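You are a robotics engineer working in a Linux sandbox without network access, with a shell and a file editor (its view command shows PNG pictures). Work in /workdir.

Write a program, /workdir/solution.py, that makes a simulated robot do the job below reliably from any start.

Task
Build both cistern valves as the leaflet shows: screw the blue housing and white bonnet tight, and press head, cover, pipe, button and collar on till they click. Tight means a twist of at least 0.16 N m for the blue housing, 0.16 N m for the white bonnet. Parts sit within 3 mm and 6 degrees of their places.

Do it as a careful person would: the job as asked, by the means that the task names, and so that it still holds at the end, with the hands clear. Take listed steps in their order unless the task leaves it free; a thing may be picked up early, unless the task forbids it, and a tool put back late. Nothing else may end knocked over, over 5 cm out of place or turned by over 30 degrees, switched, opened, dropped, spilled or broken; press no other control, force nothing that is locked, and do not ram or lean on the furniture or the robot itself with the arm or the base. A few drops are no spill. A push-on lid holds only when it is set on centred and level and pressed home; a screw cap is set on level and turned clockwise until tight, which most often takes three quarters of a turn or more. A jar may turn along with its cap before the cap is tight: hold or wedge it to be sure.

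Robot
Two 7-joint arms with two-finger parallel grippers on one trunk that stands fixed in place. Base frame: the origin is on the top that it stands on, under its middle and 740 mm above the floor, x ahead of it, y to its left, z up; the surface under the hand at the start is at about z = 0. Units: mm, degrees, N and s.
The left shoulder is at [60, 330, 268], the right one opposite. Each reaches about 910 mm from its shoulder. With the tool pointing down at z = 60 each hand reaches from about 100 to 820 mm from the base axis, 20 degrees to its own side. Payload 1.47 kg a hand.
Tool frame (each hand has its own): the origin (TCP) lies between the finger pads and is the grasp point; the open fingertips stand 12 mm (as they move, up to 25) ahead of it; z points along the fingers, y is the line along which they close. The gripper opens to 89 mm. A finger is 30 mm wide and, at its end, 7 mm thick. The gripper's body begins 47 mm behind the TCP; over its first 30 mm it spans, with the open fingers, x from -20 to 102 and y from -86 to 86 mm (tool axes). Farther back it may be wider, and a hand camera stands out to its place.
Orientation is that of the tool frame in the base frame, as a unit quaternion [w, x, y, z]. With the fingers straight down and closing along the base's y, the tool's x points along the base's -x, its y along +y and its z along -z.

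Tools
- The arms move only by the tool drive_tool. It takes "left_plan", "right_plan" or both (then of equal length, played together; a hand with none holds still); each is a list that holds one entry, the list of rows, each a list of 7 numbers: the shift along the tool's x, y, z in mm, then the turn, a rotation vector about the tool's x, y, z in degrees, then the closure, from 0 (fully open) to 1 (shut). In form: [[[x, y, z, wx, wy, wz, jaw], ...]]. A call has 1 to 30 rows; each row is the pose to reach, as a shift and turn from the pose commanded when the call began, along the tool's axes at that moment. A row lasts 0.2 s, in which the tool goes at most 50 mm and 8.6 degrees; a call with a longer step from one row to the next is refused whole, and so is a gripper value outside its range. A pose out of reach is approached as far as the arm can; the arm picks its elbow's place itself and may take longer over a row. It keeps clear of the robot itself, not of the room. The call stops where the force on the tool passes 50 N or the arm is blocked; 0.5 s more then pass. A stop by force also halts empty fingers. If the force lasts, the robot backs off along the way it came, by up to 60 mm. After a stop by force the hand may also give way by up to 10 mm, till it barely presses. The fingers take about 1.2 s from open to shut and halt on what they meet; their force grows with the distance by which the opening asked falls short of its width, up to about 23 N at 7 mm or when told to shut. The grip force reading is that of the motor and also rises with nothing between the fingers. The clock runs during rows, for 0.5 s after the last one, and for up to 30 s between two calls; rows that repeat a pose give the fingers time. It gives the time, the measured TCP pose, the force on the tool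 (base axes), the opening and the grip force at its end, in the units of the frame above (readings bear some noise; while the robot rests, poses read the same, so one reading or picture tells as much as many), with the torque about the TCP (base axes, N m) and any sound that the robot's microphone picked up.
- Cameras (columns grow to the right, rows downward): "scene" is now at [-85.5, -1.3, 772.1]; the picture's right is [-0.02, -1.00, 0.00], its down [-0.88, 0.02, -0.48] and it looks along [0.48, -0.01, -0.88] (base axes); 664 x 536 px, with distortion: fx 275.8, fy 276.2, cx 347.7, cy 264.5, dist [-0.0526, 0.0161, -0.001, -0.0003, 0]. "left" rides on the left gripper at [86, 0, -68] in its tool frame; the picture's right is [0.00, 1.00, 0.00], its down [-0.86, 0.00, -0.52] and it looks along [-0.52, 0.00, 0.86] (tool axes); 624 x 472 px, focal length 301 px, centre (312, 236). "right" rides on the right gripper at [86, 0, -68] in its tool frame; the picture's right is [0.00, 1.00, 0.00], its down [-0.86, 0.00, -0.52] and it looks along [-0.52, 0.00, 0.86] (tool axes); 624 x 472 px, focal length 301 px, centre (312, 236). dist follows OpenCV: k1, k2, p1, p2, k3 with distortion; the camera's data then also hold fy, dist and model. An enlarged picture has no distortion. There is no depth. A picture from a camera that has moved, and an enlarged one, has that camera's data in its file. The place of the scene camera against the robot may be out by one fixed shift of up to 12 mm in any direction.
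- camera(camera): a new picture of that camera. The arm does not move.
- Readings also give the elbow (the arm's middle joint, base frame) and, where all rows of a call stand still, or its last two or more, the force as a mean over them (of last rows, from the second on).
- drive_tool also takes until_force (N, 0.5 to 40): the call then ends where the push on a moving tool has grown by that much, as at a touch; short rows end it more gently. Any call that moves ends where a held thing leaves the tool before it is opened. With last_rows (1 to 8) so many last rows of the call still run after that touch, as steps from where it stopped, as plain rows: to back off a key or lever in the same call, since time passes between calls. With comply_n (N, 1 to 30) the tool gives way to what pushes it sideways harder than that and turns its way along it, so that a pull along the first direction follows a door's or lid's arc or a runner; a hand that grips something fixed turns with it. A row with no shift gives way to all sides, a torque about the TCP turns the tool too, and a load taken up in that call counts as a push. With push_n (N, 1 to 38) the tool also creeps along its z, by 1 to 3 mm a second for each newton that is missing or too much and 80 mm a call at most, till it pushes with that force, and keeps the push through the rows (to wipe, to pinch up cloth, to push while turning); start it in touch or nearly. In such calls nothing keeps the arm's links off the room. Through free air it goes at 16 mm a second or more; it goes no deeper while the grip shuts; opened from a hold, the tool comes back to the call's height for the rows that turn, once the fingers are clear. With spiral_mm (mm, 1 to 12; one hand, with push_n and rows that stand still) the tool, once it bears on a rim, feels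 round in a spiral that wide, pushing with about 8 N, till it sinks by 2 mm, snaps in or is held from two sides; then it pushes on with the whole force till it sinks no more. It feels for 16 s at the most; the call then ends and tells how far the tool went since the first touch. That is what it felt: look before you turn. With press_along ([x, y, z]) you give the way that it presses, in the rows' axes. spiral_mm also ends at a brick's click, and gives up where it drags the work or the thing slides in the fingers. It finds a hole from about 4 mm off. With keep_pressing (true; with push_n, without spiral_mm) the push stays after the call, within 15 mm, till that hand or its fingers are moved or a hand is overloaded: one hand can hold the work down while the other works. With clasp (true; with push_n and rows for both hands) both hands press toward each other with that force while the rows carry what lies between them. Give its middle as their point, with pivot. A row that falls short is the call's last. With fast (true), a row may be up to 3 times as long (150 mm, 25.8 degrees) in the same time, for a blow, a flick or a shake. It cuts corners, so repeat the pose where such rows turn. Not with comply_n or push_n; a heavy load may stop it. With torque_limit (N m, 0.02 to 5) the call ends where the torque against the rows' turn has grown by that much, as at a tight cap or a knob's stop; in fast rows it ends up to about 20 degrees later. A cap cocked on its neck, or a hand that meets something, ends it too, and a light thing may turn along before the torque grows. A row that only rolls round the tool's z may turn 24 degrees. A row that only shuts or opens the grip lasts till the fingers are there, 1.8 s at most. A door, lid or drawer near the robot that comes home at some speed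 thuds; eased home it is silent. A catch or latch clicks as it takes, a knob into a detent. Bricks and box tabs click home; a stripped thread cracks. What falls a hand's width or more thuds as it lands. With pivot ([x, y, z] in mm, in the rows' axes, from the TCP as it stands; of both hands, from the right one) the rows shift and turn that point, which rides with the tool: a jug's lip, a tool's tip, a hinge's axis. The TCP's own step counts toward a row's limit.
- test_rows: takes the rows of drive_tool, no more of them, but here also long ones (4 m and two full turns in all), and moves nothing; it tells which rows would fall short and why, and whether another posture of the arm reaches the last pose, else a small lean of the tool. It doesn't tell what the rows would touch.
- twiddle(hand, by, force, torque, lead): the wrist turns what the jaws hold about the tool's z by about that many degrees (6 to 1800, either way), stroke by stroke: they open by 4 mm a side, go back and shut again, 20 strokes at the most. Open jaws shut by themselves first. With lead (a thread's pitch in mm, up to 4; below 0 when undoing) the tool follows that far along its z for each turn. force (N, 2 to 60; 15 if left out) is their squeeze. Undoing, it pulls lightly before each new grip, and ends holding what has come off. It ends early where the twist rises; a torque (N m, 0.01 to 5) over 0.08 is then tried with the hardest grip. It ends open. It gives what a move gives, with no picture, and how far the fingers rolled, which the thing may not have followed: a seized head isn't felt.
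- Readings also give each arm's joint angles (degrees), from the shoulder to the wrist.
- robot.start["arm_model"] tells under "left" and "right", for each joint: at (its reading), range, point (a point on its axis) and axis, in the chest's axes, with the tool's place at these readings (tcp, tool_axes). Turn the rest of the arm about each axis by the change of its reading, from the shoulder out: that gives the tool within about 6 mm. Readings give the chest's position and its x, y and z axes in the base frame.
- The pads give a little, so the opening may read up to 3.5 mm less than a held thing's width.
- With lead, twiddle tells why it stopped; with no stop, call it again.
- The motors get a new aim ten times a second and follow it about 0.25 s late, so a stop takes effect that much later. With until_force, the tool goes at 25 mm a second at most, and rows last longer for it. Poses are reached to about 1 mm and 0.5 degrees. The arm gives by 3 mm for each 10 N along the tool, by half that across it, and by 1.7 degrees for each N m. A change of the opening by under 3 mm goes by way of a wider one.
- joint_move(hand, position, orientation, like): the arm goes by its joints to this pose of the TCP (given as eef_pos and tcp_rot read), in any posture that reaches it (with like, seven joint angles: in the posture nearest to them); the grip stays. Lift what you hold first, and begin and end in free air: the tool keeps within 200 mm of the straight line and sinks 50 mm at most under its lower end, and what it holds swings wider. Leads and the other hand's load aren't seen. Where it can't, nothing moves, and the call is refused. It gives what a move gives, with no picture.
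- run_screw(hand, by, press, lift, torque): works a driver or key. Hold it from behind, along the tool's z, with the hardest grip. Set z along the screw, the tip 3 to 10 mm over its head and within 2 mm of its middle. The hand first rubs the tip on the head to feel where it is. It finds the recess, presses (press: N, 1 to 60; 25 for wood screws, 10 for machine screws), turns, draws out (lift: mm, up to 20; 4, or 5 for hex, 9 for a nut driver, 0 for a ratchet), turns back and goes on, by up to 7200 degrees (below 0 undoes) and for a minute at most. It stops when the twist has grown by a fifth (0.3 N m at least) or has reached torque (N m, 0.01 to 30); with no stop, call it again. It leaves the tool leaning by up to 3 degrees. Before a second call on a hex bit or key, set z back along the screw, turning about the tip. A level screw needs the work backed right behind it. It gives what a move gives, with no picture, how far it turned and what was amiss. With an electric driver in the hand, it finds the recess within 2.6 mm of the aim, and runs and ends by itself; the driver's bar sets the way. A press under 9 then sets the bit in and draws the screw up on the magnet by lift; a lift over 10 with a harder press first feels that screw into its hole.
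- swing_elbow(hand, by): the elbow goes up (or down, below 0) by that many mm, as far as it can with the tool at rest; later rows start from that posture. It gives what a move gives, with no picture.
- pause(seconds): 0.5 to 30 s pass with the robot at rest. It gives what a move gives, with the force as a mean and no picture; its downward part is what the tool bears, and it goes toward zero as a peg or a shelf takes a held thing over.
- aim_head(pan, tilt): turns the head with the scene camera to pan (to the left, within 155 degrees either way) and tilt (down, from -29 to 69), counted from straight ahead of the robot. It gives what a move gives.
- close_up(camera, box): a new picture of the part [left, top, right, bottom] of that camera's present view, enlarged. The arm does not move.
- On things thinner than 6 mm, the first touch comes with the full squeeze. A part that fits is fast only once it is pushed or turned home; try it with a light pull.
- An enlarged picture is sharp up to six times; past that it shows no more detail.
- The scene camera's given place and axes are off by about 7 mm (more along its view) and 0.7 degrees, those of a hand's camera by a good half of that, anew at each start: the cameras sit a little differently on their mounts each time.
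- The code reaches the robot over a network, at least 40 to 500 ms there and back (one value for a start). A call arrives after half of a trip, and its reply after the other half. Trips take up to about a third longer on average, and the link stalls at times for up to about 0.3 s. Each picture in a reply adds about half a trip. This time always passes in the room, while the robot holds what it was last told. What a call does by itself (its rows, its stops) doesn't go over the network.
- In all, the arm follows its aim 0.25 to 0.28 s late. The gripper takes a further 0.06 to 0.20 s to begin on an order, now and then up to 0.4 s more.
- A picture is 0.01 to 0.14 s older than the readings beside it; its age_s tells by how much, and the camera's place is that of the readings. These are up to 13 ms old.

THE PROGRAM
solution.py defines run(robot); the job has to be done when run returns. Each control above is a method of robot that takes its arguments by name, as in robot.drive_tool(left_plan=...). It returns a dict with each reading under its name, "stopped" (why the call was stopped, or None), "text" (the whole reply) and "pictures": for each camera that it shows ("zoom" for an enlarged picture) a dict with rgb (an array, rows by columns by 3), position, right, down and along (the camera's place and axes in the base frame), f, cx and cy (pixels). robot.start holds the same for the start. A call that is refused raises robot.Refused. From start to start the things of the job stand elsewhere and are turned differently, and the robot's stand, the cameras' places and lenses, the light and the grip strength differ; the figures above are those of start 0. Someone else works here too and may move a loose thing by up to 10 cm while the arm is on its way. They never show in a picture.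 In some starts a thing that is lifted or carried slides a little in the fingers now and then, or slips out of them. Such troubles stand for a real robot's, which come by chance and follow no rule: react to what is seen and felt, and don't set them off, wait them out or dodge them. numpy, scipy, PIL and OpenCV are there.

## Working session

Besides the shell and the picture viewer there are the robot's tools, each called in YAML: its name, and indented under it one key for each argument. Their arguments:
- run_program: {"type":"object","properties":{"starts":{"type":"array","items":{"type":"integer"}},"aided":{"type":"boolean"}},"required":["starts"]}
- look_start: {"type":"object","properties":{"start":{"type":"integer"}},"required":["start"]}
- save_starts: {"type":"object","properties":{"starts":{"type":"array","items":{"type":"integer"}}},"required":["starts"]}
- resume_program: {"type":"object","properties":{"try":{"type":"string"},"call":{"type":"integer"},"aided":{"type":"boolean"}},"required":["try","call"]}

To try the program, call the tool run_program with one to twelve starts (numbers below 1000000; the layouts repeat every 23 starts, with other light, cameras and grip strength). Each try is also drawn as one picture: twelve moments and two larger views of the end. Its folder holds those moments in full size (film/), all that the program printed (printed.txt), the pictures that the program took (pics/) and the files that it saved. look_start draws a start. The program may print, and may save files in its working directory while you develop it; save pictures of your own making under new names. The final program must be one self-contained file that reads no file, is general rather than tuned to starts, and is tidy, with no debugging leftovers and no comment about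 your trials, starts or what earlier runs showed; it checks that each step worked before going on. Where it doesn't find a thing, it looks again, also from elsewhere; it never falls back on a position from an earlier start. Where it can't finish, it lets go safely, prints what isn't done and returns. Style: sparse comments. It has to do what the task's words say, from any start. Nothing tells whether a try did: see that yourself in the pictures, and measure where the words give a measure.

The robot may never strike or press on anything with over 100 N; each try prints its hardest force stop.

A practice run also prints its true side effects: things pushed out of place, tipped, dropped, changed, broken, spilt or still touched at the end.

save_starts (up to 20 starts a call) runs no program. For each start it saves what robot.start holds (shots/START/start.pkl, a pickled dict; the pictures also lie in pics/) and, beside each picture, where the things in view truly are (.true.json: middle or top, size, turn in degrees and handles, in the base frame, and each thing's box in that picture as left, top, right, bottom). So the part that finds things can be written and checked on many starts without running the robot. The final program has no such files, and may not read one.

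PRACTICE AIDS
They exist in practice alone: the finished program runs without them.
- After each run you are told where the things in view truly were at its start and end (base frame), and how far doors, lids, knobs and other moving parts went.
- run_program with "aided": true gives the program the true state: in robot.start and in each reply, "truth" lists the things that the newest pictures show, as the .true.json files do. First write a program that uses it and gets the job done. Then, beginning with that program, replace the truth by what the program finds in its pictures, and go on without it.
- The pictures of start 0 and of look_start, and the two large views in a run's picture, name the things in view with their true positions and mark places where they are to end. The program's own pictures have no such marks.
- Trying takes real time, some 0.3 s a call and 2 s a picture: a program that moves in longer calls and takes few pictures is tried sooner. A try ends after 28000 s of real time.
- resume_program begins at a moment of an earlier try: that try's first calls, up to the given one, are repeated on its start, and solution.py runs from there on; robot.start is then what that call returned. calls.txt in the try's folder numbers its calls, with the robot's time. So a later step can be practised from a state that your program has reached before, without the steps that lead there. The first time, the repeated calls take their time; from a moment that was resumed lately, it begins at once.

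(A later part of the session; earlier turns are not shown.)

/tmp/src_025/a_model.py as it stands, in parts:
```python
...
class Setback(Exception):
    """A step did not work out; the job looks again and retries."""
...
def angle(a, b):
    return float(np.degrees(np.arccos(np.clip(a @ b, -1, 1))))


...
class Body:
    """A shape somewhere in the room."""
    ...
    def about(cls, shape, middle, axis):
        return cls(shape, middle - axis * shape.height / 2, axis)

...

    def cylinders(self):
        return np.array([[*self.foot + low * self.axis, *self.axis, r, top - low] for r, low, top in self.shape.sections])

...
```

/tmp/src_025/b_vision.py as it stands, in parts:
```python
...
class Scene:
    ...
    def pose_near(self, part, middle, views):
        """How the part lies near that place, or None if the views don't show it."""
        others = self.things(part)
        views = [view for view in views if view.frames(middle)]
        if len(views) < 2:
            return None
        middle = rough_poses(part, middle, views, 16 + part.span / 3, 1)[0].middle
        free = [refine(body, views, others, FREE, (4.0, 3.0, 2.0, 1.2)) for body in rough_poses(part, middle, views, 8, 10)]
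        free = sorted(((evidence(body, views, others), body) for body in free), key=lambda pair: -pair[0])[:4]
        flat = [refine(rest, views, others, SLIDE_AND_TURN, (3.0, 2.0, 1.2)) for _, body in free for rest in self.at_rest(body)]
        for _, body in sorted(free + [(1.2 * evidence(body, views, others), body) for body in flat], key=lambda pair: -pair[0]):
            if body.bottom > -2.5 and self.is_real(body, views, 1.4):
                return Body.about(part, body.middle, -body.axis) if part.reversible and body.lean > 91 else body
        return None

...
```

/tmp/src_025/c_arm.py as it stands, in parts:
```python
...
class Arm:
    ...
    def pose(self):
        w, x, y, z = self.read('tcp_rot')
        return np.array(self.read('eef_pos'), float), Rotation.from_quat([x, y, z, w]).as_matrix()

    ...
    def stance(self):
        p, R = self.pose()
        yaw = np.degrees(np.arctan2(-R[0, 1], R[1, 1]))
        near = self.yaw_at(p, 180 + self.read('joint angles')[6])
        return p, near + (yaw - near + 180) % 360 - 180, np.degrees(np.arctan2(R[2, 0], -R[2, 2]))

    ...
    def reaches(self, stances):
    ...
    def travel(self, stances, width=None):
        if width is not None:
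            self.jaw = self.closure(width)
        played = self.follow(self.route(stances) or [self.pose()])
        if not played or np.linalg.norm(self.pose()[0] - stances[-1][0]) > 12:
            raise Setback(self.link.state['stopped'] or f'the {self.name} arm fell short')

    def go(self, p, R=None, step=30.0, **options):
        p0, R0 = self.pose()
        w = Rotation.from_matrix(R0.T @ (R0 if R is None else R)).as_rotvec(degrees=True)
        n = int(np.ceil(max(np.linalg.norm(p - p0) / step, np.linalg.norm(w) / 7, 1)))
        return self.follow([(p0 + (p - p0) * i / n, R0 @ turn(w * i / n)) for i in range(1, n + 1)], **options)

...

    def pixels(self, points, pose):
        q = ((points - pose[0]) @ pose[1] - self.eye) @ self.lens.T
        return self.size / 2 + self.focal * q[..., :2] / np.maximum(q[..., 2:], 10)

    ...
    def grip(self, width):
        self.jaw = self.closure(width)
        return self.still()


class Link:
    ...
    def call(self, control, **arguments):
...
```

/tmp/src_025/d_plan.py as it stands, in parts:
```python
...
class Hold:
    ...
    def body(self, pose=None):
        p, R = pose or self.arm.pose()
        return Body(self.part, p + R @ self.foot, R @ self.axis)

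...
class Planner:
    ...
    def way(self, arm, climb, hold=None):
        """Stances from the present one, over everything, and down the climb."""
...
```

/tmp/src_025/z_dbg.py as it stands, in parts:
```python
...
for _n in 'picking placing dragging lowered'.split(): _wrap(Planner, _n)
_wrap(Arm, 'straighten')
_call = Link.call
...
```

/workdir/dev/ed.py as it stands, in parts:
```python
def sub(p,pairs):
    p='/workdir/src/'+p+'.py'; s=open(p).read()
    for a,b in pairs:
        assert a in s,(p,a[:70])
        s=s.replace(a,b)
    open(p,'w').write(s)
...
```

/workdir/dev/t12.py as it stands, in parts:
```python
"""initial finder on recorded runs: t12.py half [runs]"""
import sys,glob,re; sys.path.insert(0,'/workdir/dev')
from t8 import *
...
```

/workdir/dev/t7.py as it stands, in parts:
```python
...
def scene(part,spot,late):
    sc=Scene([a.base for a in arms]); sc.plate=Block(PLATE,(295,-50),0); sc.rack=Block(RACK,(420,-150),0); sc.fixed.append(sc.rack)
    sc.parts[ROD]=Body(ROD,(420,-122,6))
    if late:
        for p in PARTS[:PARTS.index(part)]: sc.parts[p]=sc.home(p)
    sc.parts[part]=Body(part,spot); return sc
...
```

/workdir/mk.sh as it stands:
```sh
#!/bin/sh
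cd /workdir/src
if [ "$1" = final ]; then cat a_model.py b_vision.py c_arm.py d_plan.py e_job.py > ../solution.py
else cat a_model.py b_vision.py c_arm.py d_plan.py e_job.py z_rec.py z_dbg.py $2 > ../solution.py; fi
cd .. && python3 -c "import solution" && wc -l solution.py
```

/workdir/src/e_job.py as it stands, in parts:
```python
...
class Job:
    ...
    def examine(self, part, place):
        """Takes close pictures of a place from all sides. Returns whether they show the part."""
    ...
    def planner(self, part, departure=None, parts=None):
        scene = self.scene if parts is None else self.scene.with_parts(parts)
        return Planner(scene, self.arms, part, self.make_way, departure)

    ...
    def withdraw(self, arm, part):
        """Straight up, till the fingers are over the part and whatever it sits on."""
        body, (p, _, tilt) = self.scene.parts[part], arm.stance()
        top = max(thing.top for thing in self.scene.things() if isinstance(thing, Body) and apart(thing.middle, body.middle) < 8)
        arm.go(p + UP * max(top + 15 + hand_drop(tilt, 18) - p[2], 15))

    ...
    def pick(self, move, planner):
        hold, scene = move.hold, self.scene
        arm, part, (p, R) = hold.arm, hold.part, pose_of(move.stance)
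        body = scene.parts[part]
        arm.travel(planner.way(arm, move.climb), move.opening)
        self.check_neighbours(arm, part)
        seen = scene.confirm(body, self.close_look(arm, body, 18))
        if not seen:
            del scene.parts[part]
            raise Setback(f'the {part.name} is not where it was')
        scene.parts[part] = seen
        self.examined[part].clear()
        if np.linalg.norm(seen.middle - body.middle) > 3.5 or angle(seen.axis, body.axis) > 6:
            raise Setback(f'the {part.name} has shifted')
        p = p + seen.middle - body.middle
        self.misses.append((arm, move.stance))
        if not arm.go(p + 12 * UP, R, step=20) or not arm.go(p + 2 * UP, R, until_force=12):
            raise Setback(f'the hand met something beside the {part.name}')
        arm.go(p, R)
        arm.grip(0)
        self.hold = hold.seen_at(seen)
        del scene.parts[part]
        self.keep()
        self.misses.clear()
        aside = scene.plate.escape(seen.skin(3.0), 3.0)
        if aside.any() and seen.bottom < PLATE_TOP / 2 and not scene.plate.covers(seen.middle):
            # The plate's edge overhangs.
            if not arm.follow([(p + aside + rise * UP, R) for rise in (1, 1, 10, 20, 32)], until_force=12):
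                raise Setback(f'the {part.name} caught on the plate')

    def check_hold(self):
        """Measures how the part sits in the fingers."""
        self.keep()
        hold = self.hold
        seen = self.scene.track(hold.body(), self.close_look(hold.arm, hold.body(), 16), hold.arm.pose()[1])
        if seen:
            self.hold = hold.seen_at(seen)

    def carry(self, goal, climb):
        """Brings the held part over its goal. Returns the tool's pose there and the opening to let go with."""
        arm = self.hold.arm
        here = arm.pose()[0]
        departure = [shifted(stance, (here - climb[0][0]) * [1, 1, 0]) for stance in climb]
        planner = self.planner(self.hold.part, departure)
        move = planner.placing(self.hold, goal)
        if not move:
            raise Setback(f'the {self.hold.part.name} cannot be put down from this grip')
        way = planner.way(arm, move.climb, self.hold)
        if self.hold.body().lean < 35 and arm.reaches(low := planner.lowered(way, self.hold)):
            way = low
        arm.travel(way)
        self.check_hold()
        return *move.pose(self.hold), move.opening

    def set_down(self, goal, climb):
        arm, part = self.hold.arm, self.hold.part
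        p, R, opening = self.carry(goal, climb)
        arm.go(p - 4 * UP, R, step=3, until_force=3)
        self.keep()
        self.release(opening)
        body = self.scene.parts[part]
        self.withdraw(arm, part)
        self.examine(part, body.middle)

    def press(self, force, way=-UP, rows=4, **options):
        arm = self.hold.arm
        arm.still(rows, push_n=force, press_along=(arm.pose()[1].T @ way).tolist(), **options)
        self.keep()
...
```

```bash
cd /workdir; awk '$1>=560 && $1<=830' runs/026_start55/log.txt | grep -v -E 'standing|survey|= placing|lowered|circle' | cut -c1-240 | head -120
```

```text
 560  950.6    = press 5 -> None <spring [245.3, 208.9, 193.6] lean 0.0> F[0.1, -0.7, 0.4] w16.0 g28.0 
 561  952.3   = lower 170.00 -> None <spring [244.6, 209.9, 170.2] lean 0.2> F[0.5, 1.4, 2.2] w16.0 g27.5 (4s)
 565  955.9   = find_on_post spring (.) -> True <spring [244.5, 208.4, 170.5] lean 0.0> ag(0.80 0.75 0.93) TRUE [244.0, 210.0] z[170.0, 192.0] tilt 0 
 565  955.9 > step button
 567  955.9  = picking <button [261.2, 600.8, 0.0] lean 0.0> post -> <move <hold left [1.2, 0.0, 30.4] -12.0> ([266.0, 599.1, 29.9] 159.99 -12.00) open 46 c2> refusals 0 
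 567  955.9  > pick <move <hold left [1.2, 0.0, 30.4] -12.0> ([266.0, 599.1, 29.9] 159.99 -12.00) open 46 c2> .
 570  962.2   = confirm <button [261.2, 600.8, 0.0] lean 0.0> -> <button [263.2, 601.0, 0.0] lean 0.0>  ag(0.81 0.10 1.00) TRUE [263.0, 602.0] z[0.0, 18.0] tilt 0 
 574  967.5  < pick -> None <button [263.1, 600.8, -0.0] lean 0.1> F[0.3, -0.2, -0.7] w29.8 g28.2 (6s)
 574  967.5  > fit (([266.0, 599.1, 64.9] 159.99 -12.00) ([266.0, 599.1, 255.9] 159.99 -12.00))
 577  972.0   # drive_tool stopped in row 15 (left hand): the held thing left the tool; the commanded pose is now the measured one
 577  972.0  ! fit stopped in row 15 (left hand): the held thing left the tool; the commanded pose is now the measured one
 577  972.0 ! step stopped in row 15 (left hand): the held thing left the tool; the commanded pose is now the measured one
 577  972.0 PRINT Setback: stopped in row 15 (left hand): the held thing left the tool; the commanded pose is now the measured one
 577  972.0 > recover
 580  976.2 > step button
 580  976.2  > search button
 618 1026.2   = find_on_post button [12] -> False  TRUE [298.0, 449.0] z[0.0, 18.0] tilt 180 
 618 1026.2   = candidates button [12] -> [7]  TRUE [298.0, 449.0] z[0.0, 18.0] tilt 180([292.0, 458.0, 5.0] [262.4, 472.2, 8.4] [265.0, 50.0, 20.0] [280.0, 119.0, 35.0]) 
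 618 1026.2   > examine button [292.0, 458.0, 5.0]
 628 1045.7   < examine -> True <button [297.8, 447.7, 16.8] lean 180.0> TRUE [298.0, 449.0] z[0.0, 18.0] tilt 180 (14s)
 628 1045.7 > step button
 628 1045.7  = picking <button [297.8, 447.7, 16.8] lean 180.0> stand -> None refusals 0 
 630 1045.7  = picking <button [297.8, 447.7, 16.8] lean 180.0> lie -> <move <hold left [-7.4, 0.0, 21.8] 147.0> ([309.4, 433.8, 31.0] 129.99 -33.00) open 46 c2> refusals 0 
 630 1045.7  > pick <move <hold left [-7.4, 0.0, 21.8] 147.0> ([309.4, 433.8, 31.0] 129.99 -33.00) open 46 c2> .
 633 1055.8   = confirm <button [297.8, 447.7, 16.8] lean 180.0> -> <button [296.3, 450.2, 16.8] lean 180.0>  ag(0.74 0.26 0.96) TRUE [298.0, 449.0] z[0.0, 18.0] tilt 180 
 637 1061.2  < pick -> None <button [295.7, 449.6, 16.8] lean 179.9> F[-0.4, -0.3, 1.3] w29.1 g27.9 (8s)
 637 1061.2  > set_down lie (([309.4, 433.8, 66.0] 129.99 -33.00) ([309.4, 433.8, 257.0] 129.99 -33.00))
 640 1067.1   = track <button [401.0, 248.1, 41.8] lean 90.2> -> None  ag(0.68 0.23 1.00) TRUE [402.0, 240.0] z[27.0, 61.0] tilt 91 
 641 1071.2   # drive_tool stopped in row 11 (left hand): the force on the tool changed by as much as was asked; the commanded pose now lies on the row's line, as far along as the tool got
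 643 1073.5   > examine button [397.4, 241.0, 12.6]
 653 1087.4   < examine -> True <button [401.4, 232.7, 14.7] lean 90.0> TRUE [398.0, 241.0] z[-2.0, 32.0] tilt 90 (13s)
 653 1087.4 > step button
 655 1087.4  = picking <button [401.4, 232.7, 14.7] lean 90.0> stand -> <move <hold left [5.2, 0.0, 34.4] -26.0> ([395.8, 265.5, 25.2] 99.62 64.00) open 46 c2> refusals 0 
 655 1087.4  > pick <move <hold left [5.2, 0.0, 34.4] -26.0> ([395.8, 265.5, 25.2] 99.62 64.00) open 46 c2> .
 658 1097.4   = confirm <button [401.4, 232.7, 14.7] lean 90.0> -> <button [399.6, 232.7, 14.7] lean 90.0>  ag(0.73 0.26 1.00) TRUE [398.0, 241.0] z[-2.0, 32.0] tilt 90 
 662 1102.7  < pick -> None <button [400.2, 232.8, 14.7] lean 90.0> F[-0.1, 0.0, 0.1] w29.0 g28.1 (6s)
 662 1102.7  > set_down stand (([395.8, 265.5, 68.9] 99.62 64.00) ([395.8, 265.5, 251.2] 99.62 64.00))
 665 1109.0   = track <button [401.1, 211.3, 28.2] lean 0.4> -> None  ag(0.70 0.30 1.00) TRUE [401.0, 212.0] z[28.0, 46.0] tilt 180 
 666 1112.7   # drive_tool stopped in row 11 (left hand): the force on the tool changed by as much as was asked; the commanded pose now lies on the row's line, as far along as the tool got
 668 1114.9   > examine button [398.2, 209.0, 9.0]
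 678 1128.5   < examine -> True <button [398.5, 208.5, 16.8] lean 180.0> TRUE [398.0, 209.0] z[0.0, 18.0] tilt 180 (11s)
 678 1128.5 > step button
 678 1128.5  = picking <button [398.5, 208.5, 16.8] lean 180.0> stand -> None refusals 0 
 680 1128.5  = picking <button [398.5, 208.5, 16.8] lean 180.0> lie -> <move <hold left [2.1, 0.0, 22.5] -123.0> ([398.5, 228.6, 27.3] 89.99 57.00) open 46 c2> refusals 0 
 680 1128.5  > pick <move <hold left [2.1, 0.0, 22.5] -123.0> ([398.5, 228.6, 27.3] 89.99 57.00) open 46 c2> .
 683 1139.1   = confirm <button [398.5, 208.5, 16.8] lean 180.0> -> <button [398.7, 208.5, 16.8] lean 180.0>  ag(0.93 0.23 1.00) TRUE [398.0, 209.0] z[0.0, 18.0] tilt 180 
 687 1144.3  < pick -> None <button [397.7, 208.5, 16.8] lean 179.8> F[-0.1, 0.9, 0.3] w28.8 g27.9 (7s)
 687 1144.3  > set_down lie (([398.5, 228.6, 62.3] 89.99 57.00) ([398.5, 228.6, 253.3] 89.99 57.00))
 690 1150.3   = track <button [373.4, 352.4, 43.4] lean 89.7> -> None  ag(0.91 0.27 1.00) TRUE [371.0, 359.0] z[26.0, 61.0] tilt 90 
 691 1154.1   # drive_tool stopped in row 11 (left hand): the force on the tool changed by as much as was asked; the commanded pose now lies on the row's line, as far along as the tool got
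 693 1156.4   > examine button [369.3, 360.3, 14.6]
 703 1169.8   < examine -> True <button [372.6, 348.8, 14.7] lean 90.0> TRUE [370.0, 358.0] z[-3.0, 32.0] tilt 90 (10s)
 703 1169.8 > step button
 705 1169.8  = picking <button [372.6, 348.8, 14.7] lean 90.0> stand -> <move <hold left [-15.9, 0.0, 28.3] 57.0> ([362.9, 375.8, 29.8] 289.78 -33.00) open 46 c2> refusals 0 
 705 1169.8  > pick <move <hold left [-15.9, 0.0, 28.3] 57.0> ([362.9, 375.8, 29.8] 289.78 -33.00) open 46 c2> .
 708 1176.7   = confirm <button [372.6, 348.8, 14.7] lean 90.0> -> <button [373.2, 347.6, 14.7] lean 90.0>  ag(0.86 0.38 1.00) TRUE [370.0, 358.0] z[-3.0, 32.0] tilt 90 
 712 1182.0  < pick -> None <button [373.8, 347.8, 14.7] lean 90.0> F[0.3, 0.0, 1.2] w29.0 g27.6 (7s)
 712 1182.0  > set_down stand (([362.9, 375.8, 73.7] 289.78 -33.00) ([362.9, 375.8, 255.8] 289.78 -33.00))
 715 1192.0   # drive_tool heard: thud | stopped in row 10 (left hand): the held thing left the tool; the commanded pose is now the measured one
 715 1192.0  ! set_down stopped in row 10 (left hand): the held thing left the tool; the commanded pose is now the measured one
 715 1192.0 ! step stopped in row 10 (left hand): the held thing left the tool; the commanded pose is now the measured one
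 715 1192.0 PRINT Setback: stopped in row 10 (left hand): the held thing left the tool; the commanded pose is now the measured one
 715 1192.0 > recover
 718 1197.0 > step button
 718 1197.0  > search button
 738 1223.2    = straighten -> None  
 757 1248.5   = find_on_post button [12] -> False  TRUE [398.0, 239.0] z[0.0, 18.0] tilt 0 
 757 1248.5   = candidates button [12] -> [7]  TRUE [398.0, 239.0] z[0.0, 18.0] tilt 0([397.0, 239.0, 5.0] [286.0, 458.0, 35.0] [268.0, 47.0, 35.0] [270.5, 468.9, 8.4]) (4s)
 757 1248.5   > examine button [397.0, 239.0, 5.0]
 767 1269.3   < examine -> True <button [398.0, 237.5, 0.0] lean 0.0> TRUE [398.0, 239.0] z[0.0, 18.0] tilt 0 (16s)
 767 1269.3 > step button
 769 1269.3  = picking <button [398.0, 237.5, 0.0] lean 0.0> post -> <move <hold left [1.2, 0.0, 30.4] -12.0> ([398.0, 232.4, 29.9] 89.99 -12.00) open 46 c2> refusals 0 (3s)
 769 1269.3  > pick <move <hold left [1.2, 0.0, 30.4] -12.0> ([398.0, 232.4, 29.9] 89.99 -12.00) open 46 c2> .
 772 1279.2   = confirm <button [398.0, 237.5, 0.0] lean 0.0> -> <button [397.9, 237.6, 0.0] lean 0.0>  ag(0.84 0.16 1.00) TRUE [398.0, 239.0] z[0.0, 18.0] tilt 0 
 776 1284.6  < pick -> None <button [398.7, 237.6, -0.0] lean 0.2> F[0.1, 0.6, 0.4] w29.3 g28.3 (7s)
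 776 1284.6  > fit (([398.0, 232.4, 64.9] 89.99 -12.00) ([398.0, 232.4, 255.9] 89.99 -12.00))
 780 1288.2   = track <button [243.9, 207.1, 222.0] lean 0.2> -> None  ag(0.65 0.15 1.00) TRUE [245.0, 208.0] z[222.0, 240.0] tilt 0 
 782 1291.1   = lower 193.00 -> None <button [245.6, 208.8, 193.6] lean 0.1> F[0.4, 0.0, 3.3] w29.3 g27.6 
 783 1292.6    = press 9 -> None <button [246.4, 207.9, 193.1] lean 0.3> F[-1.2, -0.2, 8.6] w29.3 g28.1 (3s)
 784 1294.1     # drive_tool heard: snap
 784 1294.1    = press 13 -> None <button [246.3, 207.6, 191.7] lean 0.3> F[-3.4, 0.5, 13.4] w29.3 g28.0 
 784 1294.1   = click -> None <button [246.3, 207.6, 191.7] lean 0.3> F[-3.4, 0.5, 13.4] w29.3 g28.0 (6s)
 787 1297.2   = find_on_post button (.) -> True <button [246.0, 209.9, 192.5] lean 0.0> ag(0.83 0.24 1.00) TRUE [245.0, 210.0] z[193.0, 211.0] tilt 0 
 787 1297.2 > step collar
 791 1299.4  = picking <collar [270.1, 471.9, 0.0] lean 0.0> post -> <move <hold left [0.0, 0.0, 46.5] 0.0> ([270.1, 471.9, 46.5] 139.99 0.00) open 68 c2> refusals 0 
 791 1299.4  > pick <move <hold left [0.0, 0.0, 46.5] 0.0> ([270.1, 471.9, 46.5] 139.99 0.00) open 68 c2> .
 794 1303.2   = confirm <collar [270.1, 471.9, 0.0] lean 0.0> -> <collar [279.8, 463.9, 0.0] lean 0.0>  ag(0.83 0.40 1.00) TRUE [280.0, 464.0] z[0.0, 42.0] tilt 0 
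 794 1303.2  ! pick the collar has shifted
 794 1303.2 ! step the collar has shifted
 794 1303.2 PRINT Setback: the collar has shifted
 794 1303.2 > recover
 795 1305.7 > step collar
 797 1305.7  = picking <collar [279.8, 463.9, 0.0] lean 0.0> post -> <move <hold left [0.0, 0.0, 46.5] 0.0> ([279.8, 463.9, 46.5] 139.99 0.00) open 68 c2> refusals 0 
 797 1305.7  > pick <move <hold left [0.0, 0.0, 46.5] 0.0> ([279.8, 463.9, 46.5] 139.99 0.00) open 68 c2> .
 800 1308.5   = confirm <collar [279.8, 463.9, 0.0] lean 0.0> -> <collar [279.9, 463.8, 0.0] lean 0.0>  ag(0.88 0.43 1.00) TRUE [280.0, 464.0] z[0.0, 42.0] tilt 0 
 804 1314.5  < pick -> None <collar [279.7, 463.6, -0.0] lean 0.0> F[-0.3, 0.0, 0.0] w51.7 g27.0 (8s)
 804 1314.5  > fit (([279.8, 463.9, 81.5] 139.99 0.00) ([279.8, 463.9, 280.8] 139.99 0.00))
 808 1319.9   = track <collar [245.3, 208.9, 231.6] lean 0.4> -> None  ag(0.81 0.39 1.00) TRUE [245.0, 209.0] z[231.0, 274.0] tilt 0 
 813 1327.7    # drive_tool heard: snap
 813 1327.7   = lower 160.00 -> None <collar [244.9, 209.7, 160.3] lean 0.2> F[0.3, 0.9, 3.6] w51.7 g27.0 (5s)
 813 1327.7   = click -> None <collar [244.9, 209.7, 160.3] lean 0.2> F[0.3, 0.9, 3.6] w51.7 g27.0 
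 816 1330.5   = find_on_post collar (.) -> True <collar [245.5, 209.9, 159.5] lean 0.0> ag(0.90 0.39 0.73) TRUE [245.0, 210.0] z[160.0, 202.0] tilt 0 
 819 1336.2 PRINT Both valves are built.
 819 1336.2 END [] real 1206
```

```bash
cd /workdir; cat dev/ed.py; cat > /tmp/e.py <<'E'
import sys; sys.path.insert(0,'/workdir/dev')
from ed import *
sub('c_arm.py', '''    def pixels(self, points, pose):''', '''    def unblock(self, stance):
        """Swings the elbow out if the arm would otherwise fall short of the stance."""
        if not self.reaches([stance]):
            self.link.call('swing_elbow', hand=self.name, by=-60)

    def pixels(self, points, pose):''')
sub('e_job.py', '''        arm.travel(planner.way(arm, move.climb), move.opening)
        self.check_neighbours''', '''        arm.travel(planner.way(arm, move.climb), move.opening)
        arm.unblock(move.stance)
        self.check_neighbours''')
sub('e_job.py', '''        arm.go(p, R)
        arm.grip(0)
''', '''        arm.go(p, R)
        if np.linalg.norm(arm.pose()[0] - p) > 4:
            raise Setback(f'the hand did not reach the {part.name}')
        arm.grip(0)
''')
sub('e_job.py', '''        arm.travel(way)
        self.check_hold()''', '''        arm.travel(way)
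        arm.unblock(move.stance)
        self.check_hold()''')
sub('e_job.py', '''        self.withdraw(arm, part)
        self.examine(part, body.middle)
''', '''        self.withdraw(arm, part)
        if self.examine(part, body.middle) and goal == 'lie' and len(part.steps) == 1:
            # Lying down, a plain cylinder looks much the same from either end.
            seen = self.scene.parts[part]
            self.scene.parts[part] = seen.flipped() if angle(seen.axis, body.axis) > 135 else seen
''')
sub('a_model.py', '''    def cylinders(self):
        return np.array([[*self.foot''', '''    def flipped(self):
        return Body.about(self.shape, self.middle, -self.axis)

    def cylinders(self):
        return np.array([[*self.foot''')
sub('b_vision.py', '''return Body.about(part, body.middle, -body.axis) if part.reversible and body.lean > 91 else body''', '''return body.flipped() if part.reversible and body.lean > 91 else body''')
E
python3 /tmp/e.py; sed -i "s/_wrap(Arm, 'straighten')/_wrap(Arm, 'straighten')/" src/z_dbg.py; ./mk.sh; cat dev/sum.sh
```

```text
def sub(p,pairs):
    p='/workdir/src/'+p+'.py'; s=open(p).read()
    for a,b in pairs:
        assert a in s,(p,a[:70])
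        s=s.replace(a,b)
    open(p,'w').write(s)
def between(p,a,b,new):
    p='/workdir/src/'+p+'.py'; s=open(p).read(); i=s.index(a); j=s.index(b,i) if b else len(s)
    open(p,'w').write(s[:i]+new+s[j:])
1996 solution.py
#!/bin/sh
for d in runs/$1_*; do [ -f $d/log.txt ] || continue; echo "== $d: $(grep -E 'heard|> step' $d/log.txt | grep -oE 'step \w+|heard: [a-z, ]*' | sed 's/step //; s/heard: /*/' | tr '\n' ' ') spirals $(grep -c spiral_mm $d/log.txt) circles $(grep -c '> circle' $d/log.txt)"; grep -E 'PRINT|Error|leant|would meet.*approached|out of reach' $d/log.txt | grep -v 'Both valves' | cut -c1-190; doneTraceback (most recent call last):
  File "/tmp/e.py", line 3, in <module>
    sub('c_arm.py', '''    def pixels(self, points, pose):''', '''    def unblock(self, stance):
    ~~~^^^^^^^^^^^^^^^^^^^^^^^^^^^^^^^^^^^^^^^^^^^^^^^^^^^^^^^^^^^^^^^^^^^^^^^^^^^^^^^^^^^^^^^^^
            """Swings the elbow out if the arm would otherwise fall short of the stance."""
            ^^^^^^^^^^^^^^^^^^^^^^^^^^^^^^^^^^^^^^^^^^^^^^^^^^^^^^^^^^^^^^^^^^^^^^^^^^^^^^^
    ...<2 lines>...
    
    
        def pixels(self, points, pose):''')
        ^^^^^^^^^^^^^^^^^^^^^^^^^^^^^^^^^^^
TypeError: sub() takes 2 positional arguments but 3 were given
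```

```bash
cd /workdir; cat >> dev/ed.py <<'E'
def rep(p,a,b): sub(p.replace('.py',''),[(a,b)])
E
sed -i 's/^sub(/rep(/' /tmp/e.py; python3 /tmp/e.py; ./mk.sh
```

```text
2011 solution.py
```

run_program:
  starts: [55,47,49,53,56,58,62,63,65,69,71,78]
  aided: true

```text
start 55: the program ran to its end; ended at 879 s after 523 calls; force stops 0; side effects: none; picture: runs/028_start55/film.png
truly, at the start (base frame, mm): black flush seal middle [353.0, 339.0, 5.0], turned -67.0 degrees; white piston middle [213.0, 371.0, 44.0], turned 42.0 degrees; yellow float middle [366.0, 532.0, 15.0], turned -155.0 degrees; orange push rod middle [370.0, 78.0, 59.0], turned -90.0 degrees; button spring middle [183.0, 289.0, 11.0], turned -22.0 degrees; teal float middle [374.0, -107.0, 23.0], turned -21.0 degrees; brass strainer middle [269.0, 19.0, 17.0], turned 70.0 degrees; red diaphragm middle [165.0, 245.0, 5.0], turned 151.0 degrees; blue housing middle [390.0, 234.0, 59.0], turned -53.0 degrees; grey valve head middle [453.0, 17.0, 15.0], turned 125.0 degrees; chrome push button middle [263.0, 602.0, 9.0], turned 11.0 degrees; button collar middle [271.0, 472.0, 21.0], turned -38.0 degrees; white bonnet middle [175.0, -174.0, 23.0], turned 4.0 degrees; green cover middle [337.0, -238.0, 9.0], turned 92.0 degrees; purple refill pipe middle [174.0, 54.0, 30.0], turned -46.0 degrees; leaflet middle [629.0, 123.0, 133.0], turned -89.0 degrees
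truly, at the end (base frame, mm): teal float middle [245.0, 105.0, 83.0], turned -21.0 degrees; blue housing middle [245.0, 210.0, 89.0], turned -56.0 degrees; grey valve head middle [245.0, 210.0, 155.0], turned 135.0 degrees; chrome push button middle [245.0, 209.0, 202.0], turned -58.0 degrees; button collar middle [245.0, 210.0, 181.0], turned -98.0 degrees; white bonnet middle [245.0, 105.0, 156.0], turned 31.0 degrees; green cover middle [245.0, 105.0, 178.0], turned 142.0 degrees; purple refill pipe middle [245.0, 50.0, 60.0], turned -6.0 degrees
0 undone

start 47: the program ran to its end; ended at 749 s after 470 calls; force stops 0; side effects: none; picture: runs/028_start47/film.png
truly, at the start (base frame, mm): black flush seal middle [389.0, 238.0, 5.0], turned 178.0 degrees; white piston middle [402.0, 491.0, 44.0], turned 34.0 degrees; orange push rod middle [420.0, 128.0, 59.0], turned -90.0 degrees; button spring middle [520.0, 60.0, 11.0], turned -82.0 degrees; teal float middle [501.0, 233.0, 23.0], turned -58.0 degrees; brass strainer middle [203.0, 170.0, 17.0], turned 152.0 degrees; red diaphragm middle [104.0, -74.0, 5.0], turned -14.0 degrees; blue housing middle [410.0, 393.0, 59.0], turned 150.0 degrees; grey valve head middle [168.0, 255.0, 15.0], turned -50.0 degrees; chrome push button middle [291.0, 602.0, 9.0], turned -129.0 degrees; button collar middle [304.0, 484.0, 21.0], turned 89.0 degrees; white bonnet middle [301.0, -24.0, 23.0], turned 44.0 degrees; green cover middle [461.0, -26.0, 9.0], turned 104.0 degrees; purple refill pipe middle [318.0, -111.0, 30.0], turned 112.0 degrees
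truly, at the end (base frame, mm): teal float middle [295.0, 156.0, 83.0], turned -86.0 degrees; blue housing middle [295.0, 260.0, 89.0], turned 131.0 degrees; grey valve head middle [295.0, 260.0, 155.0], turned -79.0 degrees; chrome push button middle [296.0, 260.0, 202.0], turned 162.0 degrees; button collar middle [295.0, 260.0, 181.0], turned 40.0 degrees; white bonnet middle [295.0, 155.0, 156.0], turned 73.0 degrees; green cover middle [295.0, 155.0, 178.0], turned 104.0 degrees; purple refill pipe middle [295.0, 100.0, 60.0], turned 132.0 degrees
0 undone

start 49: the program ran to its end; ended at 834 s after 501 calls; force stops 0; side effects: none; picture: runs/028_start49/film.png
truly, at the start (base frame, mm): white piston middle [354.0, 360.0, 44.0], turned -174.0 degrees; yellow float middle [228.0, 300.0, 15.0], turned -45.0 degrees; orange push rod middle [320.0, 28.0, 59.0], turned -90.0 degrees; button spring middle [175.0, -94.0, 11.0], turned 80.0 degrees; teal float middle [25.0, -136.0, 23.0], turned -55.0 degrees; brass strainer middle [294.0, -241.0, 17.0], turned -67.0 degrees; red diaphragm middle [372.0, 167.0, 5.0], turned 169.0 degrees; blue housing middle [8.0, 171.0, 59.0], turned 160.0 degrees; grey valve head middle [108.0, 189.0, 15.0], turned -62.0 degrees; chrome push button middle [154.0, 382.0, 9.0], turned -87.0 degrees; button collar middle [313.0, 545.0, 21.0], turned 109.0 degrees; white bonnet middle [397.0, 39.0, 23.0], turned 22.0 degrees; green cover middle [264.0, -146.0, 9.0], turned 168.0 degrees; purple refill pipe middle [96.0, -62.0, 30.0], turned -81.0 degrees; leaflet middle [570.0, 52.0, 133.0], turned -92.0 degrees
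truly, at the end (base frame, mm): teal float middle [196.0, 55.0, 83.0], turned -145.0 degrees; blue housing middle [195.0, 160.0, 89.0], turned -135.0 degrees; grey valve head middle [195.0, 160.0, 155.0], turned -23.0 degrees; chrome push button middle [196.0, 160.0, 202.0], turned 144.0 degrees; button collar middle [195.0, 160.0, 181.0], turned 19.0 degrees; white bonnet middle [195.0, 55.0, 156.0], turned 43.0 degrees; green cover middle [195.0, 55.0, 178.0], turned -162.0 degrees; purple refill pipe middle [195.0, 0.0, 60.0], turned -130.0 degrees
0 undone

start 53: the program ran to its end; ended at 837 s after 498 calls; force stops 0; side effects: none; picture: runs/028_start53/film.png
truly, at the start (base frame, mm): black flush seal middle [367.0, 67.0, 5.0], turned 36.0 degrees; white piston middle [148.0, 214.0, 44.0], turned -86.0 degrees; yellow float middle [401.0, 140.0, 15.0], turned 76.0 degrees; orange push rod middle [420.0, -122.0, 59.0], turned -90.0 degrees; button spring middle [215.0, -145.0, 11.0], turned 153.0 degrees; teal float middle [223.0, -235.0, 23.0], turned 118.0 degrees; brass strainer middle [256.0, -379.0, 17.0], turned -34.0 degrees; red diaphragm middle [302.0, -300.0, 5.0], turned -93.0 degrees; blue housing middle [178.0, 12.0, 59.0], turned -173.0 degrees; grey valve head middle [398.0, 283.0, 15.0], turned -79.0 degrees; chrome push button middle [303.0, 374.0, 9.0], turned -107.0 degrees; button collar middle [289.0, 115.0, 21.0], turned 103.0 degrees; white bonnet middle [385.0, -287.0, 23.0], turned -139.0 degrees; green cover middle [363.0, -78.0, 9.0], turned -23.0 degrees; purple refill pipe middle [516.0, -36.0, 30.0], turned 100.0 degrees; leaflet middle [697.0, -48.0, 133.0], turned -95.0 degrees
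truly, at the end (base frame, mm): teal float middle [295.0, -96.0, 83.0], turned -163.0 degrees; blue housing middle [295.0, 10.0, 89.0], turned -147.0 degrees; grey valve head middle [295.0, 10.0, 155.0], turned -119.0 degrees; chrome push button middle [295.0, 9.0, 202.0], turned -168.0 degrees; button collar middle [295.0, 10.0, 181.0], turned 84.0 degrees; white bonnet middle [295.0, -95.0, 156.0], turned -128.0 degrees; green cover middle [295.0, -95.0, 178.0], turned -144.0 degrees; purple refill pipe middle [295.0, -150.0, 60.0], turned 130.0 degrees
0 undone

start 56: the program ran to its end; ended at 724 s after 437 calls; force stops 0; side effects: none; picture: runs/028_start56/film.png
truly, at the start (base frame, mm): black flush seal middle [323.0, 309.0, 5.0], turned 92.0 degrees; white piston middle [508.0, 108.0, 44.0], turned -60.0 degrees; yellow float middle [137.0, 140.0, 15.0], turned -105.0 degrees; orange push rod middle [420.0, -172.0, 59.0], turned -90.0 degrees; button spring middle [265.0, 221.0, 11.0], turned -135.0 degrees; teal float middle [204.0, -94.0, 23.0], turned -70.0 degrees; brass strainer middle [411.0, 36.0, 17.0], turned 171.0 degrees; red diaphragm middle [126.0, -165.0, 5.0], turned 136.0 degrees; blue housing middle [107.0, -62.0, 59.0], turned 87.0 degrees; grey valve head middle [416.0, 237.0, 15.0], turned -79.0 degrees; chrome push button middle [304.0, 43.0, 9.0], turned -122.0 degrees; button collar middle [201.0, 22.0, 21.0], turned 122.0 degrees; white bonnet middle [297.0, -379.0, 23.0], turned 87.0 degrees; green cover middle [441.0, -300.0, 9.0], turned 69.0 degrees; purple refill pipe middle [411.0, -70.0, 30.0], turned -99.0 degrees; leaflet middle [671.0, -207.0, 133.0], turned -86.0 degrees
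truly, at the end (base frame, mm): button spring middle [295.0, -40.0, 181.0], turned -166.0 degrees; teal float middle [294.0, -146.0, 83.0], turned -160.0 degrees; blue housing middle [295.0, -40.0, 89.0], turned 96.0 degrees; grey valve head middle [295.0, -40.0, 155.0], turned -125.0 degrees; chrome push button middle [295.0, -40.0, 202.0], turned -92.0 degrees; button collar middle [295.0, -40.0, 181.0], turned 103.0 degrees; white bonnet middle [295.0, -145.0, 156.0], turned 24.0 degrees; green cover middle [295.0, -145.0, 178.0], turned 109.0 degrees; purple refill pipe middle [295.0, -200.0, 60.0], turned 111.0 degrees
0 undone

start 58: the program ran to its end; ended at 959 s after 586 calls; force stops 0; side effects: none; picture: runs/028_start58/film.png
truly, at the start (base frame, mm): black flush seal middle [204.0, 330.0, 5.0], turned 105.0 degrees; white piston middle [382.0, 50.0, 44.0], turned 169.0 degrees; yellow float middle [76.0, 195.0, 15.0], turned -49.0 degrees; orange push rod middle [420.0, -22.0, 59.0], turned -90.0 degrees; button spring middle [291.0, 212.0, 11.0], turned -43.0 degrees; teal float middle [191.0, -297.0, 23.0], turned 79.0 degrees; brass strainer middle [272.0, -100.0, 17.0], turned -96.0 degrees; red diaphragm middle [440.0, 49.0, 5.0], turned -178.0 degrees; blue housing middle [403.0, 193.0, 59.0], turned -60.0 degrees; grey valve head middle [335.0, 327.0, 15.0], turned 74.0 degrees; chrome push button middle [416.0, 323.0, 9.0], turned 151.0 degrees; button collar middle [239.0, 478.0, 21.0], turned 52.0 degrees; white bonnet middle [410.0, -205.0, 23.0], turned 83.0 degrees; green cover middle [321.0, -129.0, 9.0], turned -122.0 degrees; purple refill pipe middle [160.0, -36.0, 30.0], turned -16.0 degrees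; leaflet middle [682.0, 59.0, 133.0], turned -81.0 degrees
truly, at the end (base frame, mm): black flush seal middle [115.0, 353.0, 5.0], turned 111.0 degrees; white piston middle [382.0, 50.0, 44.0], turned 169.0 degrees; yellow float middle [76.0, 195.0, 15.0], turned -49.0 degrees; orange push rod middle [420.0, -22.0, 59.0], turned -90.0 degrees; button spring middle [291.0, 212.0, 11.0], turned -43.0 degrees; teal float middle [191.0, -297.0, 23.0], turned 79.0 degrees; brass strainer middle [272.0, -100.0, 17.0], turned -96.0 degrees; blue housing middle [403.0, 193.0, 59.0], turned -60.0 degrees; grey valve head middle [335.0, 327.0, 15.0], turned 74.0 degrees; chrome push button middle [416.0, 323.0, 9.0], turned 151.0 degrees; button collar middle [239.0, 478.0, 21.0], turned 52.0 degrees; white bonnet middle [410.0, -205.0, 23.0], turned 83.0 degrees; green cover middle [321.0, -129.0, 9.0], turned -122.0 degrees; purple refill pipe middle [160.0, -36.0, 30.0], turned -16.0 degrees
15 undone

start 62: the program ran to its end; ended at 710 s after 442 calls; force stops 0; side effects: none; picture: runs/028_start62/film.png
truly, at the start (base frame, mm): black flush seal middle [403.0, 110.0, 5.0], turned 148.0 degrees; white piston middle [204.0, -67.0, 44.0], turned -145.0 degrees; yellow float middle [322.0, 211.0, 15.0], turned 125.0 degrees; orange push rod middle [420.0, -172.0, 59.0], turned -90.0 degrees; button spring middle [519.0, -86.0, 11.0], turned 173.0 degrees; teal float middle [357.0, -504.0, 23.0], turned -130.0 degrees; brass strainer middle [365.0, 25.0, 17.0], turned -98.0 degrees; red diaphragm middle [517.0, -37.0, 5.0], turned 26.0 degrees; blue housing middle [487.0, 169.0, 59.0], turned 12.0 degrees; grey valve head middle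 [191.0, 77.0, 15.0], turned 88.0 degrees; chrome push button middle [200.0, 1.0, 9.0], turned -126.0 degrees; button collar middle [207.0, 203.0, 21.0], turned 46.0 degrees; white bonnet middle [222.0, -204.0, 23.0], turned 18.0 degrees; green cover middle [219.0, -297.0, 9.0], turned -135.0 degrees; purple refill pipe middle [303.0, -276.0, 30.0], turned -3.0 degrees; leaflet middle [668.0, 23.0, 133.0], turned -92.0 degrees
truly, at the end (base frame, mm): teal float middle [294.0, -145.0, 83.0], turned -58.0 degrees; blue housing middle [295.0, -40.0, 89.0], turned -25.0 degrees; grey valve head middle [295.0, -40.0, 155.0], turned 88.0 degrees; chrome push button middle [295.0, -40.0, 202.0], turned -146.0 degrees; button collar middle [295.0, -40.0, 181.0], turned -33.0 degrees; white bonnet middle [295.0, -145.0, 156.0], turned -49.0 degrees; green cover middle [295.0, -145.0, 178.0], turned -55.0 degrees; purple refill pipe middle [295.0, -200.0, 60.0], turned -123.0 degrees
0 undone

start 63: the program ran to its end; ended at 746 s after 423 calls; force stops 0; side effects: none; picture: runs/028_start63/film.png
truly, at the start (base frame, mm): black flush seal middle [345.0, 481.0, 5.0], turned -126.0 degrees; white piston middle [318.0, 342.0, 44.0], turned -145.0 degrees; yellow float middle [180.0, 357.0, 15.0], turned -80.0 degrees; orange push rod middle [420.0, -72.0, 59.0], turned -90.0 degrees; button spring middle [536.0, 197.0, 11.0], turned -95.0 degrees; teal float middle [393.0, 20.0, 23.0], turned -179.0 degrees; brass strainer middle [506.0, 104.0, 17.0], turned -2.0 degrees; red diaphragm middle [239.0, -325.0, 5.0], turned -136.0 degrees; blue housing middle [322.0, 176.0, 59.0], turned 158.0 degrees; grey valve head middle [105.0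, 111.0, 15.0], turned -5.0 degrees; chrome push button middle [431.0, 182.0, 9.0], turned 7.0 degrees; button collar middle [468.0, 272.0, 21.0], turned -138.0 degrees; white bonnet middle [430.0, -268.0, 23.0], turned 16.0 degrees; green cover middle [139.0, -185.0, 9.0], turned 33.0 degrees; purple refill pipe middle [231.0, -145.0, 30.0], turned -132.0 degrees; leaflet middle [682.0, -80.0, 133.0], turned -77.0 degrees
truly, at the end (base frame, mm): teal float middle [295.0, -45.0, 83.0], turned 151.0 degrees; blue housing middle [295.0, 60.0, 89.0], turned 148.0 degrees; grey valve head middle [295.0, 60.0, 155.0], turned 35.0 degrees; chrome push button middle [295.0, 60.0, 202.0], turned -22.0 degrees; button collar middle [295.0, 60.0, 181.0], turned -178.0 degrees; white bonnet middle [295.0, -45.0, 156.0], turned 67.0 degrees; green cover middle [295.0, -45.0, 178.0], turned 52.0 degrees; purple refill pipe middle [295.0, -100.0, 60.0], turned -132.0 degrees
0 undone

start 65: the program ran to its end; ended at 789 s after 450 calls; force stops 0; side effects: none; picture: runs/028_start65/film.png
truly, at the start (base frame, mm): black flush seal middle [138.0, 0.0, 5.0], turned -8.0 degrees; white piston middle [390.0, -37.0, 44.0], turned 155.0 degrees; yellow float middle [206.0, 198.0, 15.0], turned -22.0 degrees; orange push rod middle [420.0, -172.0, 59.0], turned -90.0 degrees; button spring middle [260.0, -267.0, 11.0], turned 121.0 degrees; teal float middle [399.0, -338.0, 23.0], turned 6.0 degrees; brass strainer middle [165.0, -167.0, 17.0], turned -103.0 degrees; red diaphragm middle [357.0, -458.0, 5.0], turned 3.0 degrees; blue housing middle [379.0, 122.0, 59.0], turned -101.0 degrees; grey valve head middle [235.0, 79.0, 15.0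], turned 12.0 degrees; chrome push button middle [486.0, 10.0, 9.0], turned 27.0 degrees; button collar middle [273.0, 285.0, 21.0], turned 82.0 degrees; white bonnet middle [121.0, -226.0, 23.0], turned 137.0 degrees; green cover middle [223.0, -101.0, 9.0], turned 178.0 degrees; leaflet middle [664.0, -120.0, 133.0], turned -84.0 degrees
truly, at the end (base frame, mm): teal float middle [296.0, -145.0, 83.0], turned 46.0 degrees; blue housing middle [295.0, -40.0, 89.0], turned -121.0 degrees; grey valve head middle [295.0, -40.0, 155.0], turned -8.0 degrees; chrome push button middle [295.0, -40.0, 202.0], turned 38.0 degrees; button collar middle [295.0, -40.0, 181.0], turned 32.0 degrees; white bonnet middle [295.0, -145.0, 156.0], turned 159.0 degrees; green cover middle [295.0, -145.0, 178.0], turned 108.0 degrees; purple refill pipe middle [295.0, -200.0, 60.0], turned -5.0 degrees
0 undone

start 69: the program ran to its end; ended at 716 s after 431 calls; force stops 0; side effects: none; picture: runs/028_start69/film.png
truly, at the start (base frame, mm): black flush seal middle [287.0, 101.0, 5.0], turned -165.0 degrees; white piston middle [449.0, 224.0, 44.0], turned 44.0 degrees; yellow float middle [362.0, 196.0, 15.0], turned 129.0 degrees; orange push rod middle [420.0, -122.0, 59.0], turned -90.0 degrees; button spring middle [388.0, 100.0, 11.0], turned 39.0 degrees; teal float middle [236.0, -253.0, 23.0], turned -106.0 degrees; brass strainer middle [195.0, 62.0, 17.0], turned -61.0 degrees; red diaphragm middle [186.0, -55.0, 5.0], turned 80.0 degrees; blue housing middle [190.0, 275.0, 59.0], turned 133.0 degrees; grey valve head middle [470.0, 79.0, 15.0], turned -44.0 degrees; chrome push button middle [180.0, 152.0, 9.0], turned 107.0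 degrees; button collar middle [397.0, 336.0, 21.0], turned 152.0 degrees; white bonnet middle [464.0, -300.0, 23.0], turned 153.0 degrees; green cover middle [371.0, -44.0, 9.0], turned 176.0 degrees; purple refill pipe middle [484.0, -125.0, 30.0], turned 32.0 degrees; leaflet middle [668.0, -140.0, 133.0], turned -97.0 degrees
truly, at the end (base frame, mm): teal float middle [294.0, -94.0, 83.0], turned -15.0 degrees; blue housing middle [295.0, 10.0, 89.0], turned 51.0 degrees; grey valve head middle [295.0, 10.0, 155.0], turned -64.0 degrees; chrome push button middle [295.0, 10.0, 202.0], turned 97.0 degrees; button collar middle [295.0, 10.0, 181.0], turned 102.0 degrees; white bonnet middle [295.0, -95.0, 156.0], turned -154.0 degrees; green cover middle [295.0, -95.0, 178.0], turned -63.0 degrees; purple refill pipe middle [295.0, -150.0, 60.0], turned 42.0 degrees
0 undone

start 71: the program ran to its end; ended at 784 s after 476 calls; force stops 0; side effects: none; picture: runs/028_start71/film.png
truly, at the start (base frame, mm): black flush seal middle [157.0, -79.0, 5.0], turned -101.0 degrees; white piston middle [308.0, 449.0, 44.0], turned 145.0 degrees; yellow float middle [203.0, 21.0, 15.0], turned 162.0 degrees; orange push rod middle [420.0, -72.0, 59.0], turned -90.0 degrees; button spring middle [475.0, 312.0, 11.0], turned 137.0 degrees; teal float middle [53.0, -144.0, 23.0], turned 26.0 degrees; brass strainer middle [237.0, -211.0, 17.0], turned 161.0 degrees; red diaphragm middle [360.0, 159.0, 5.0], turned 125.0 degrees; blue housing middle [433.0, 36.0, 59.0], turned 137.0 degrees; grey valve head middle [351.0, 297.0, 15.0], turned -81.0 degrees; chrome push button middle [594.0, 246.0, 9.0], turned -60.0 degrees; button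 collar middle [123.0, 192.0, 21.0], turned 129.0 degrees; white bonnet middle [465.0, -261.0, 23.0], turned -70.0 degrees; green cover middle [315.0, -165.0, 9.0], turned 108.0 degrees; purple refill pipe middle [514.0, -20.0, 30.0], turned -177.0 degrees; leaflet middle [654.0, -55.0, 133.0], turned -87.0 degrees
truly, at the end (base frame, mm): teal float middle [295.0, -45.0, 83.0], turned 75.0 degrees; blue housing middle [295.0, 60.0, 89.0], turned 138.0 degrees; grey valve head middle [295.0, 60.0, 155.0], turned -121.0 degrees; chrome push button middle [296.0, 60.0, 202.0], turned -131.0 degrees; button collar middle [295.0, 60.0, 181.0], turned 89.0 degrees; white bonnet middle [295.0, -45.0, 156.0], turned -158.0 degrees; green cover middle [295.0, -45.0, 178.0], turned 88.0 degrees; purple refill pipe middle [295.0, -100.0, 60.0], turned 61.0 degrees
0 undone

start 78: the program ran to its end; ended at 916 s after 586 calls; force stops 0; side effects: none; picture: runs/028_start78/film.png
truly, at the start (base frame, mm): black flush seal middle [353.0, 339.0, 5.0], turned -67.0 degrees; white piston middle [213.0, 371.0, 44.0], turned 42.0 degrees; yellow float middle [366.0, 532.0, 15.0], turned -155.0 degrees; orange push rod middle [370.0, 78.0, 59.0], turned -90.0 degrees; button spring middle [183.0, 289.0, 11.0], turned -22.0 degrees; teal float middle [374.0, -107.0, 23.0], turned -21.0 degrees; brass strainer middle [269.0, 19.0, 17.0], turned 70.0 degrees; red diaphragm middle [165.0, 245.0, 5.0], turned 151.0 degrees; blue housing middle [390.0, 234.0, 59.0], turned -53.0 degrees; grey valve head middle [453.0, 17.0, 15.0], turned 125.0 degrees; chrome push button middle [263.0, 602.0, 9.0], turned 11.0 degrees; button collar middle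 [271.0, 472.0, 21.0], turned -38.0 degrees; white bonnet middle [175.0, -174.0, 23.0], turned 4.0 degrees; green cover middle [337.0, -238.0, 9.0], turned 92.0 degrees; purple refill pipe middle [174.0, 54.0, 30.0], turned -46.0 degrees; leaflet middle [629.0, 123.0, 133.0], turned -89.0 degrees
truly, at the end (base frame, mm): teal float middle [245.0, 106.0, 83.0], turned -19.0 degrees; blue housing middle [245.0, 210.0, 89.0], turned -52.0 degrees; grey valve head middle [245.0, 210.0, 155.0], turned 150.0 degrees; chrome push button middle [245.0, 210.0, 202.0], turned -59.0 degrees; button collar middle [245.0, 210.0, 181.0], turned -98.0 degrees; white bonnet middle [245.0, 105.0, 156.0], turned -13.0 degrees; green cover middle [245.0, 105.0, 178.0], turned 142.0 degrees; purple refill pipe middle [245.0, 50.0, 60.0], turned 84.0 degrees
0 undone
```

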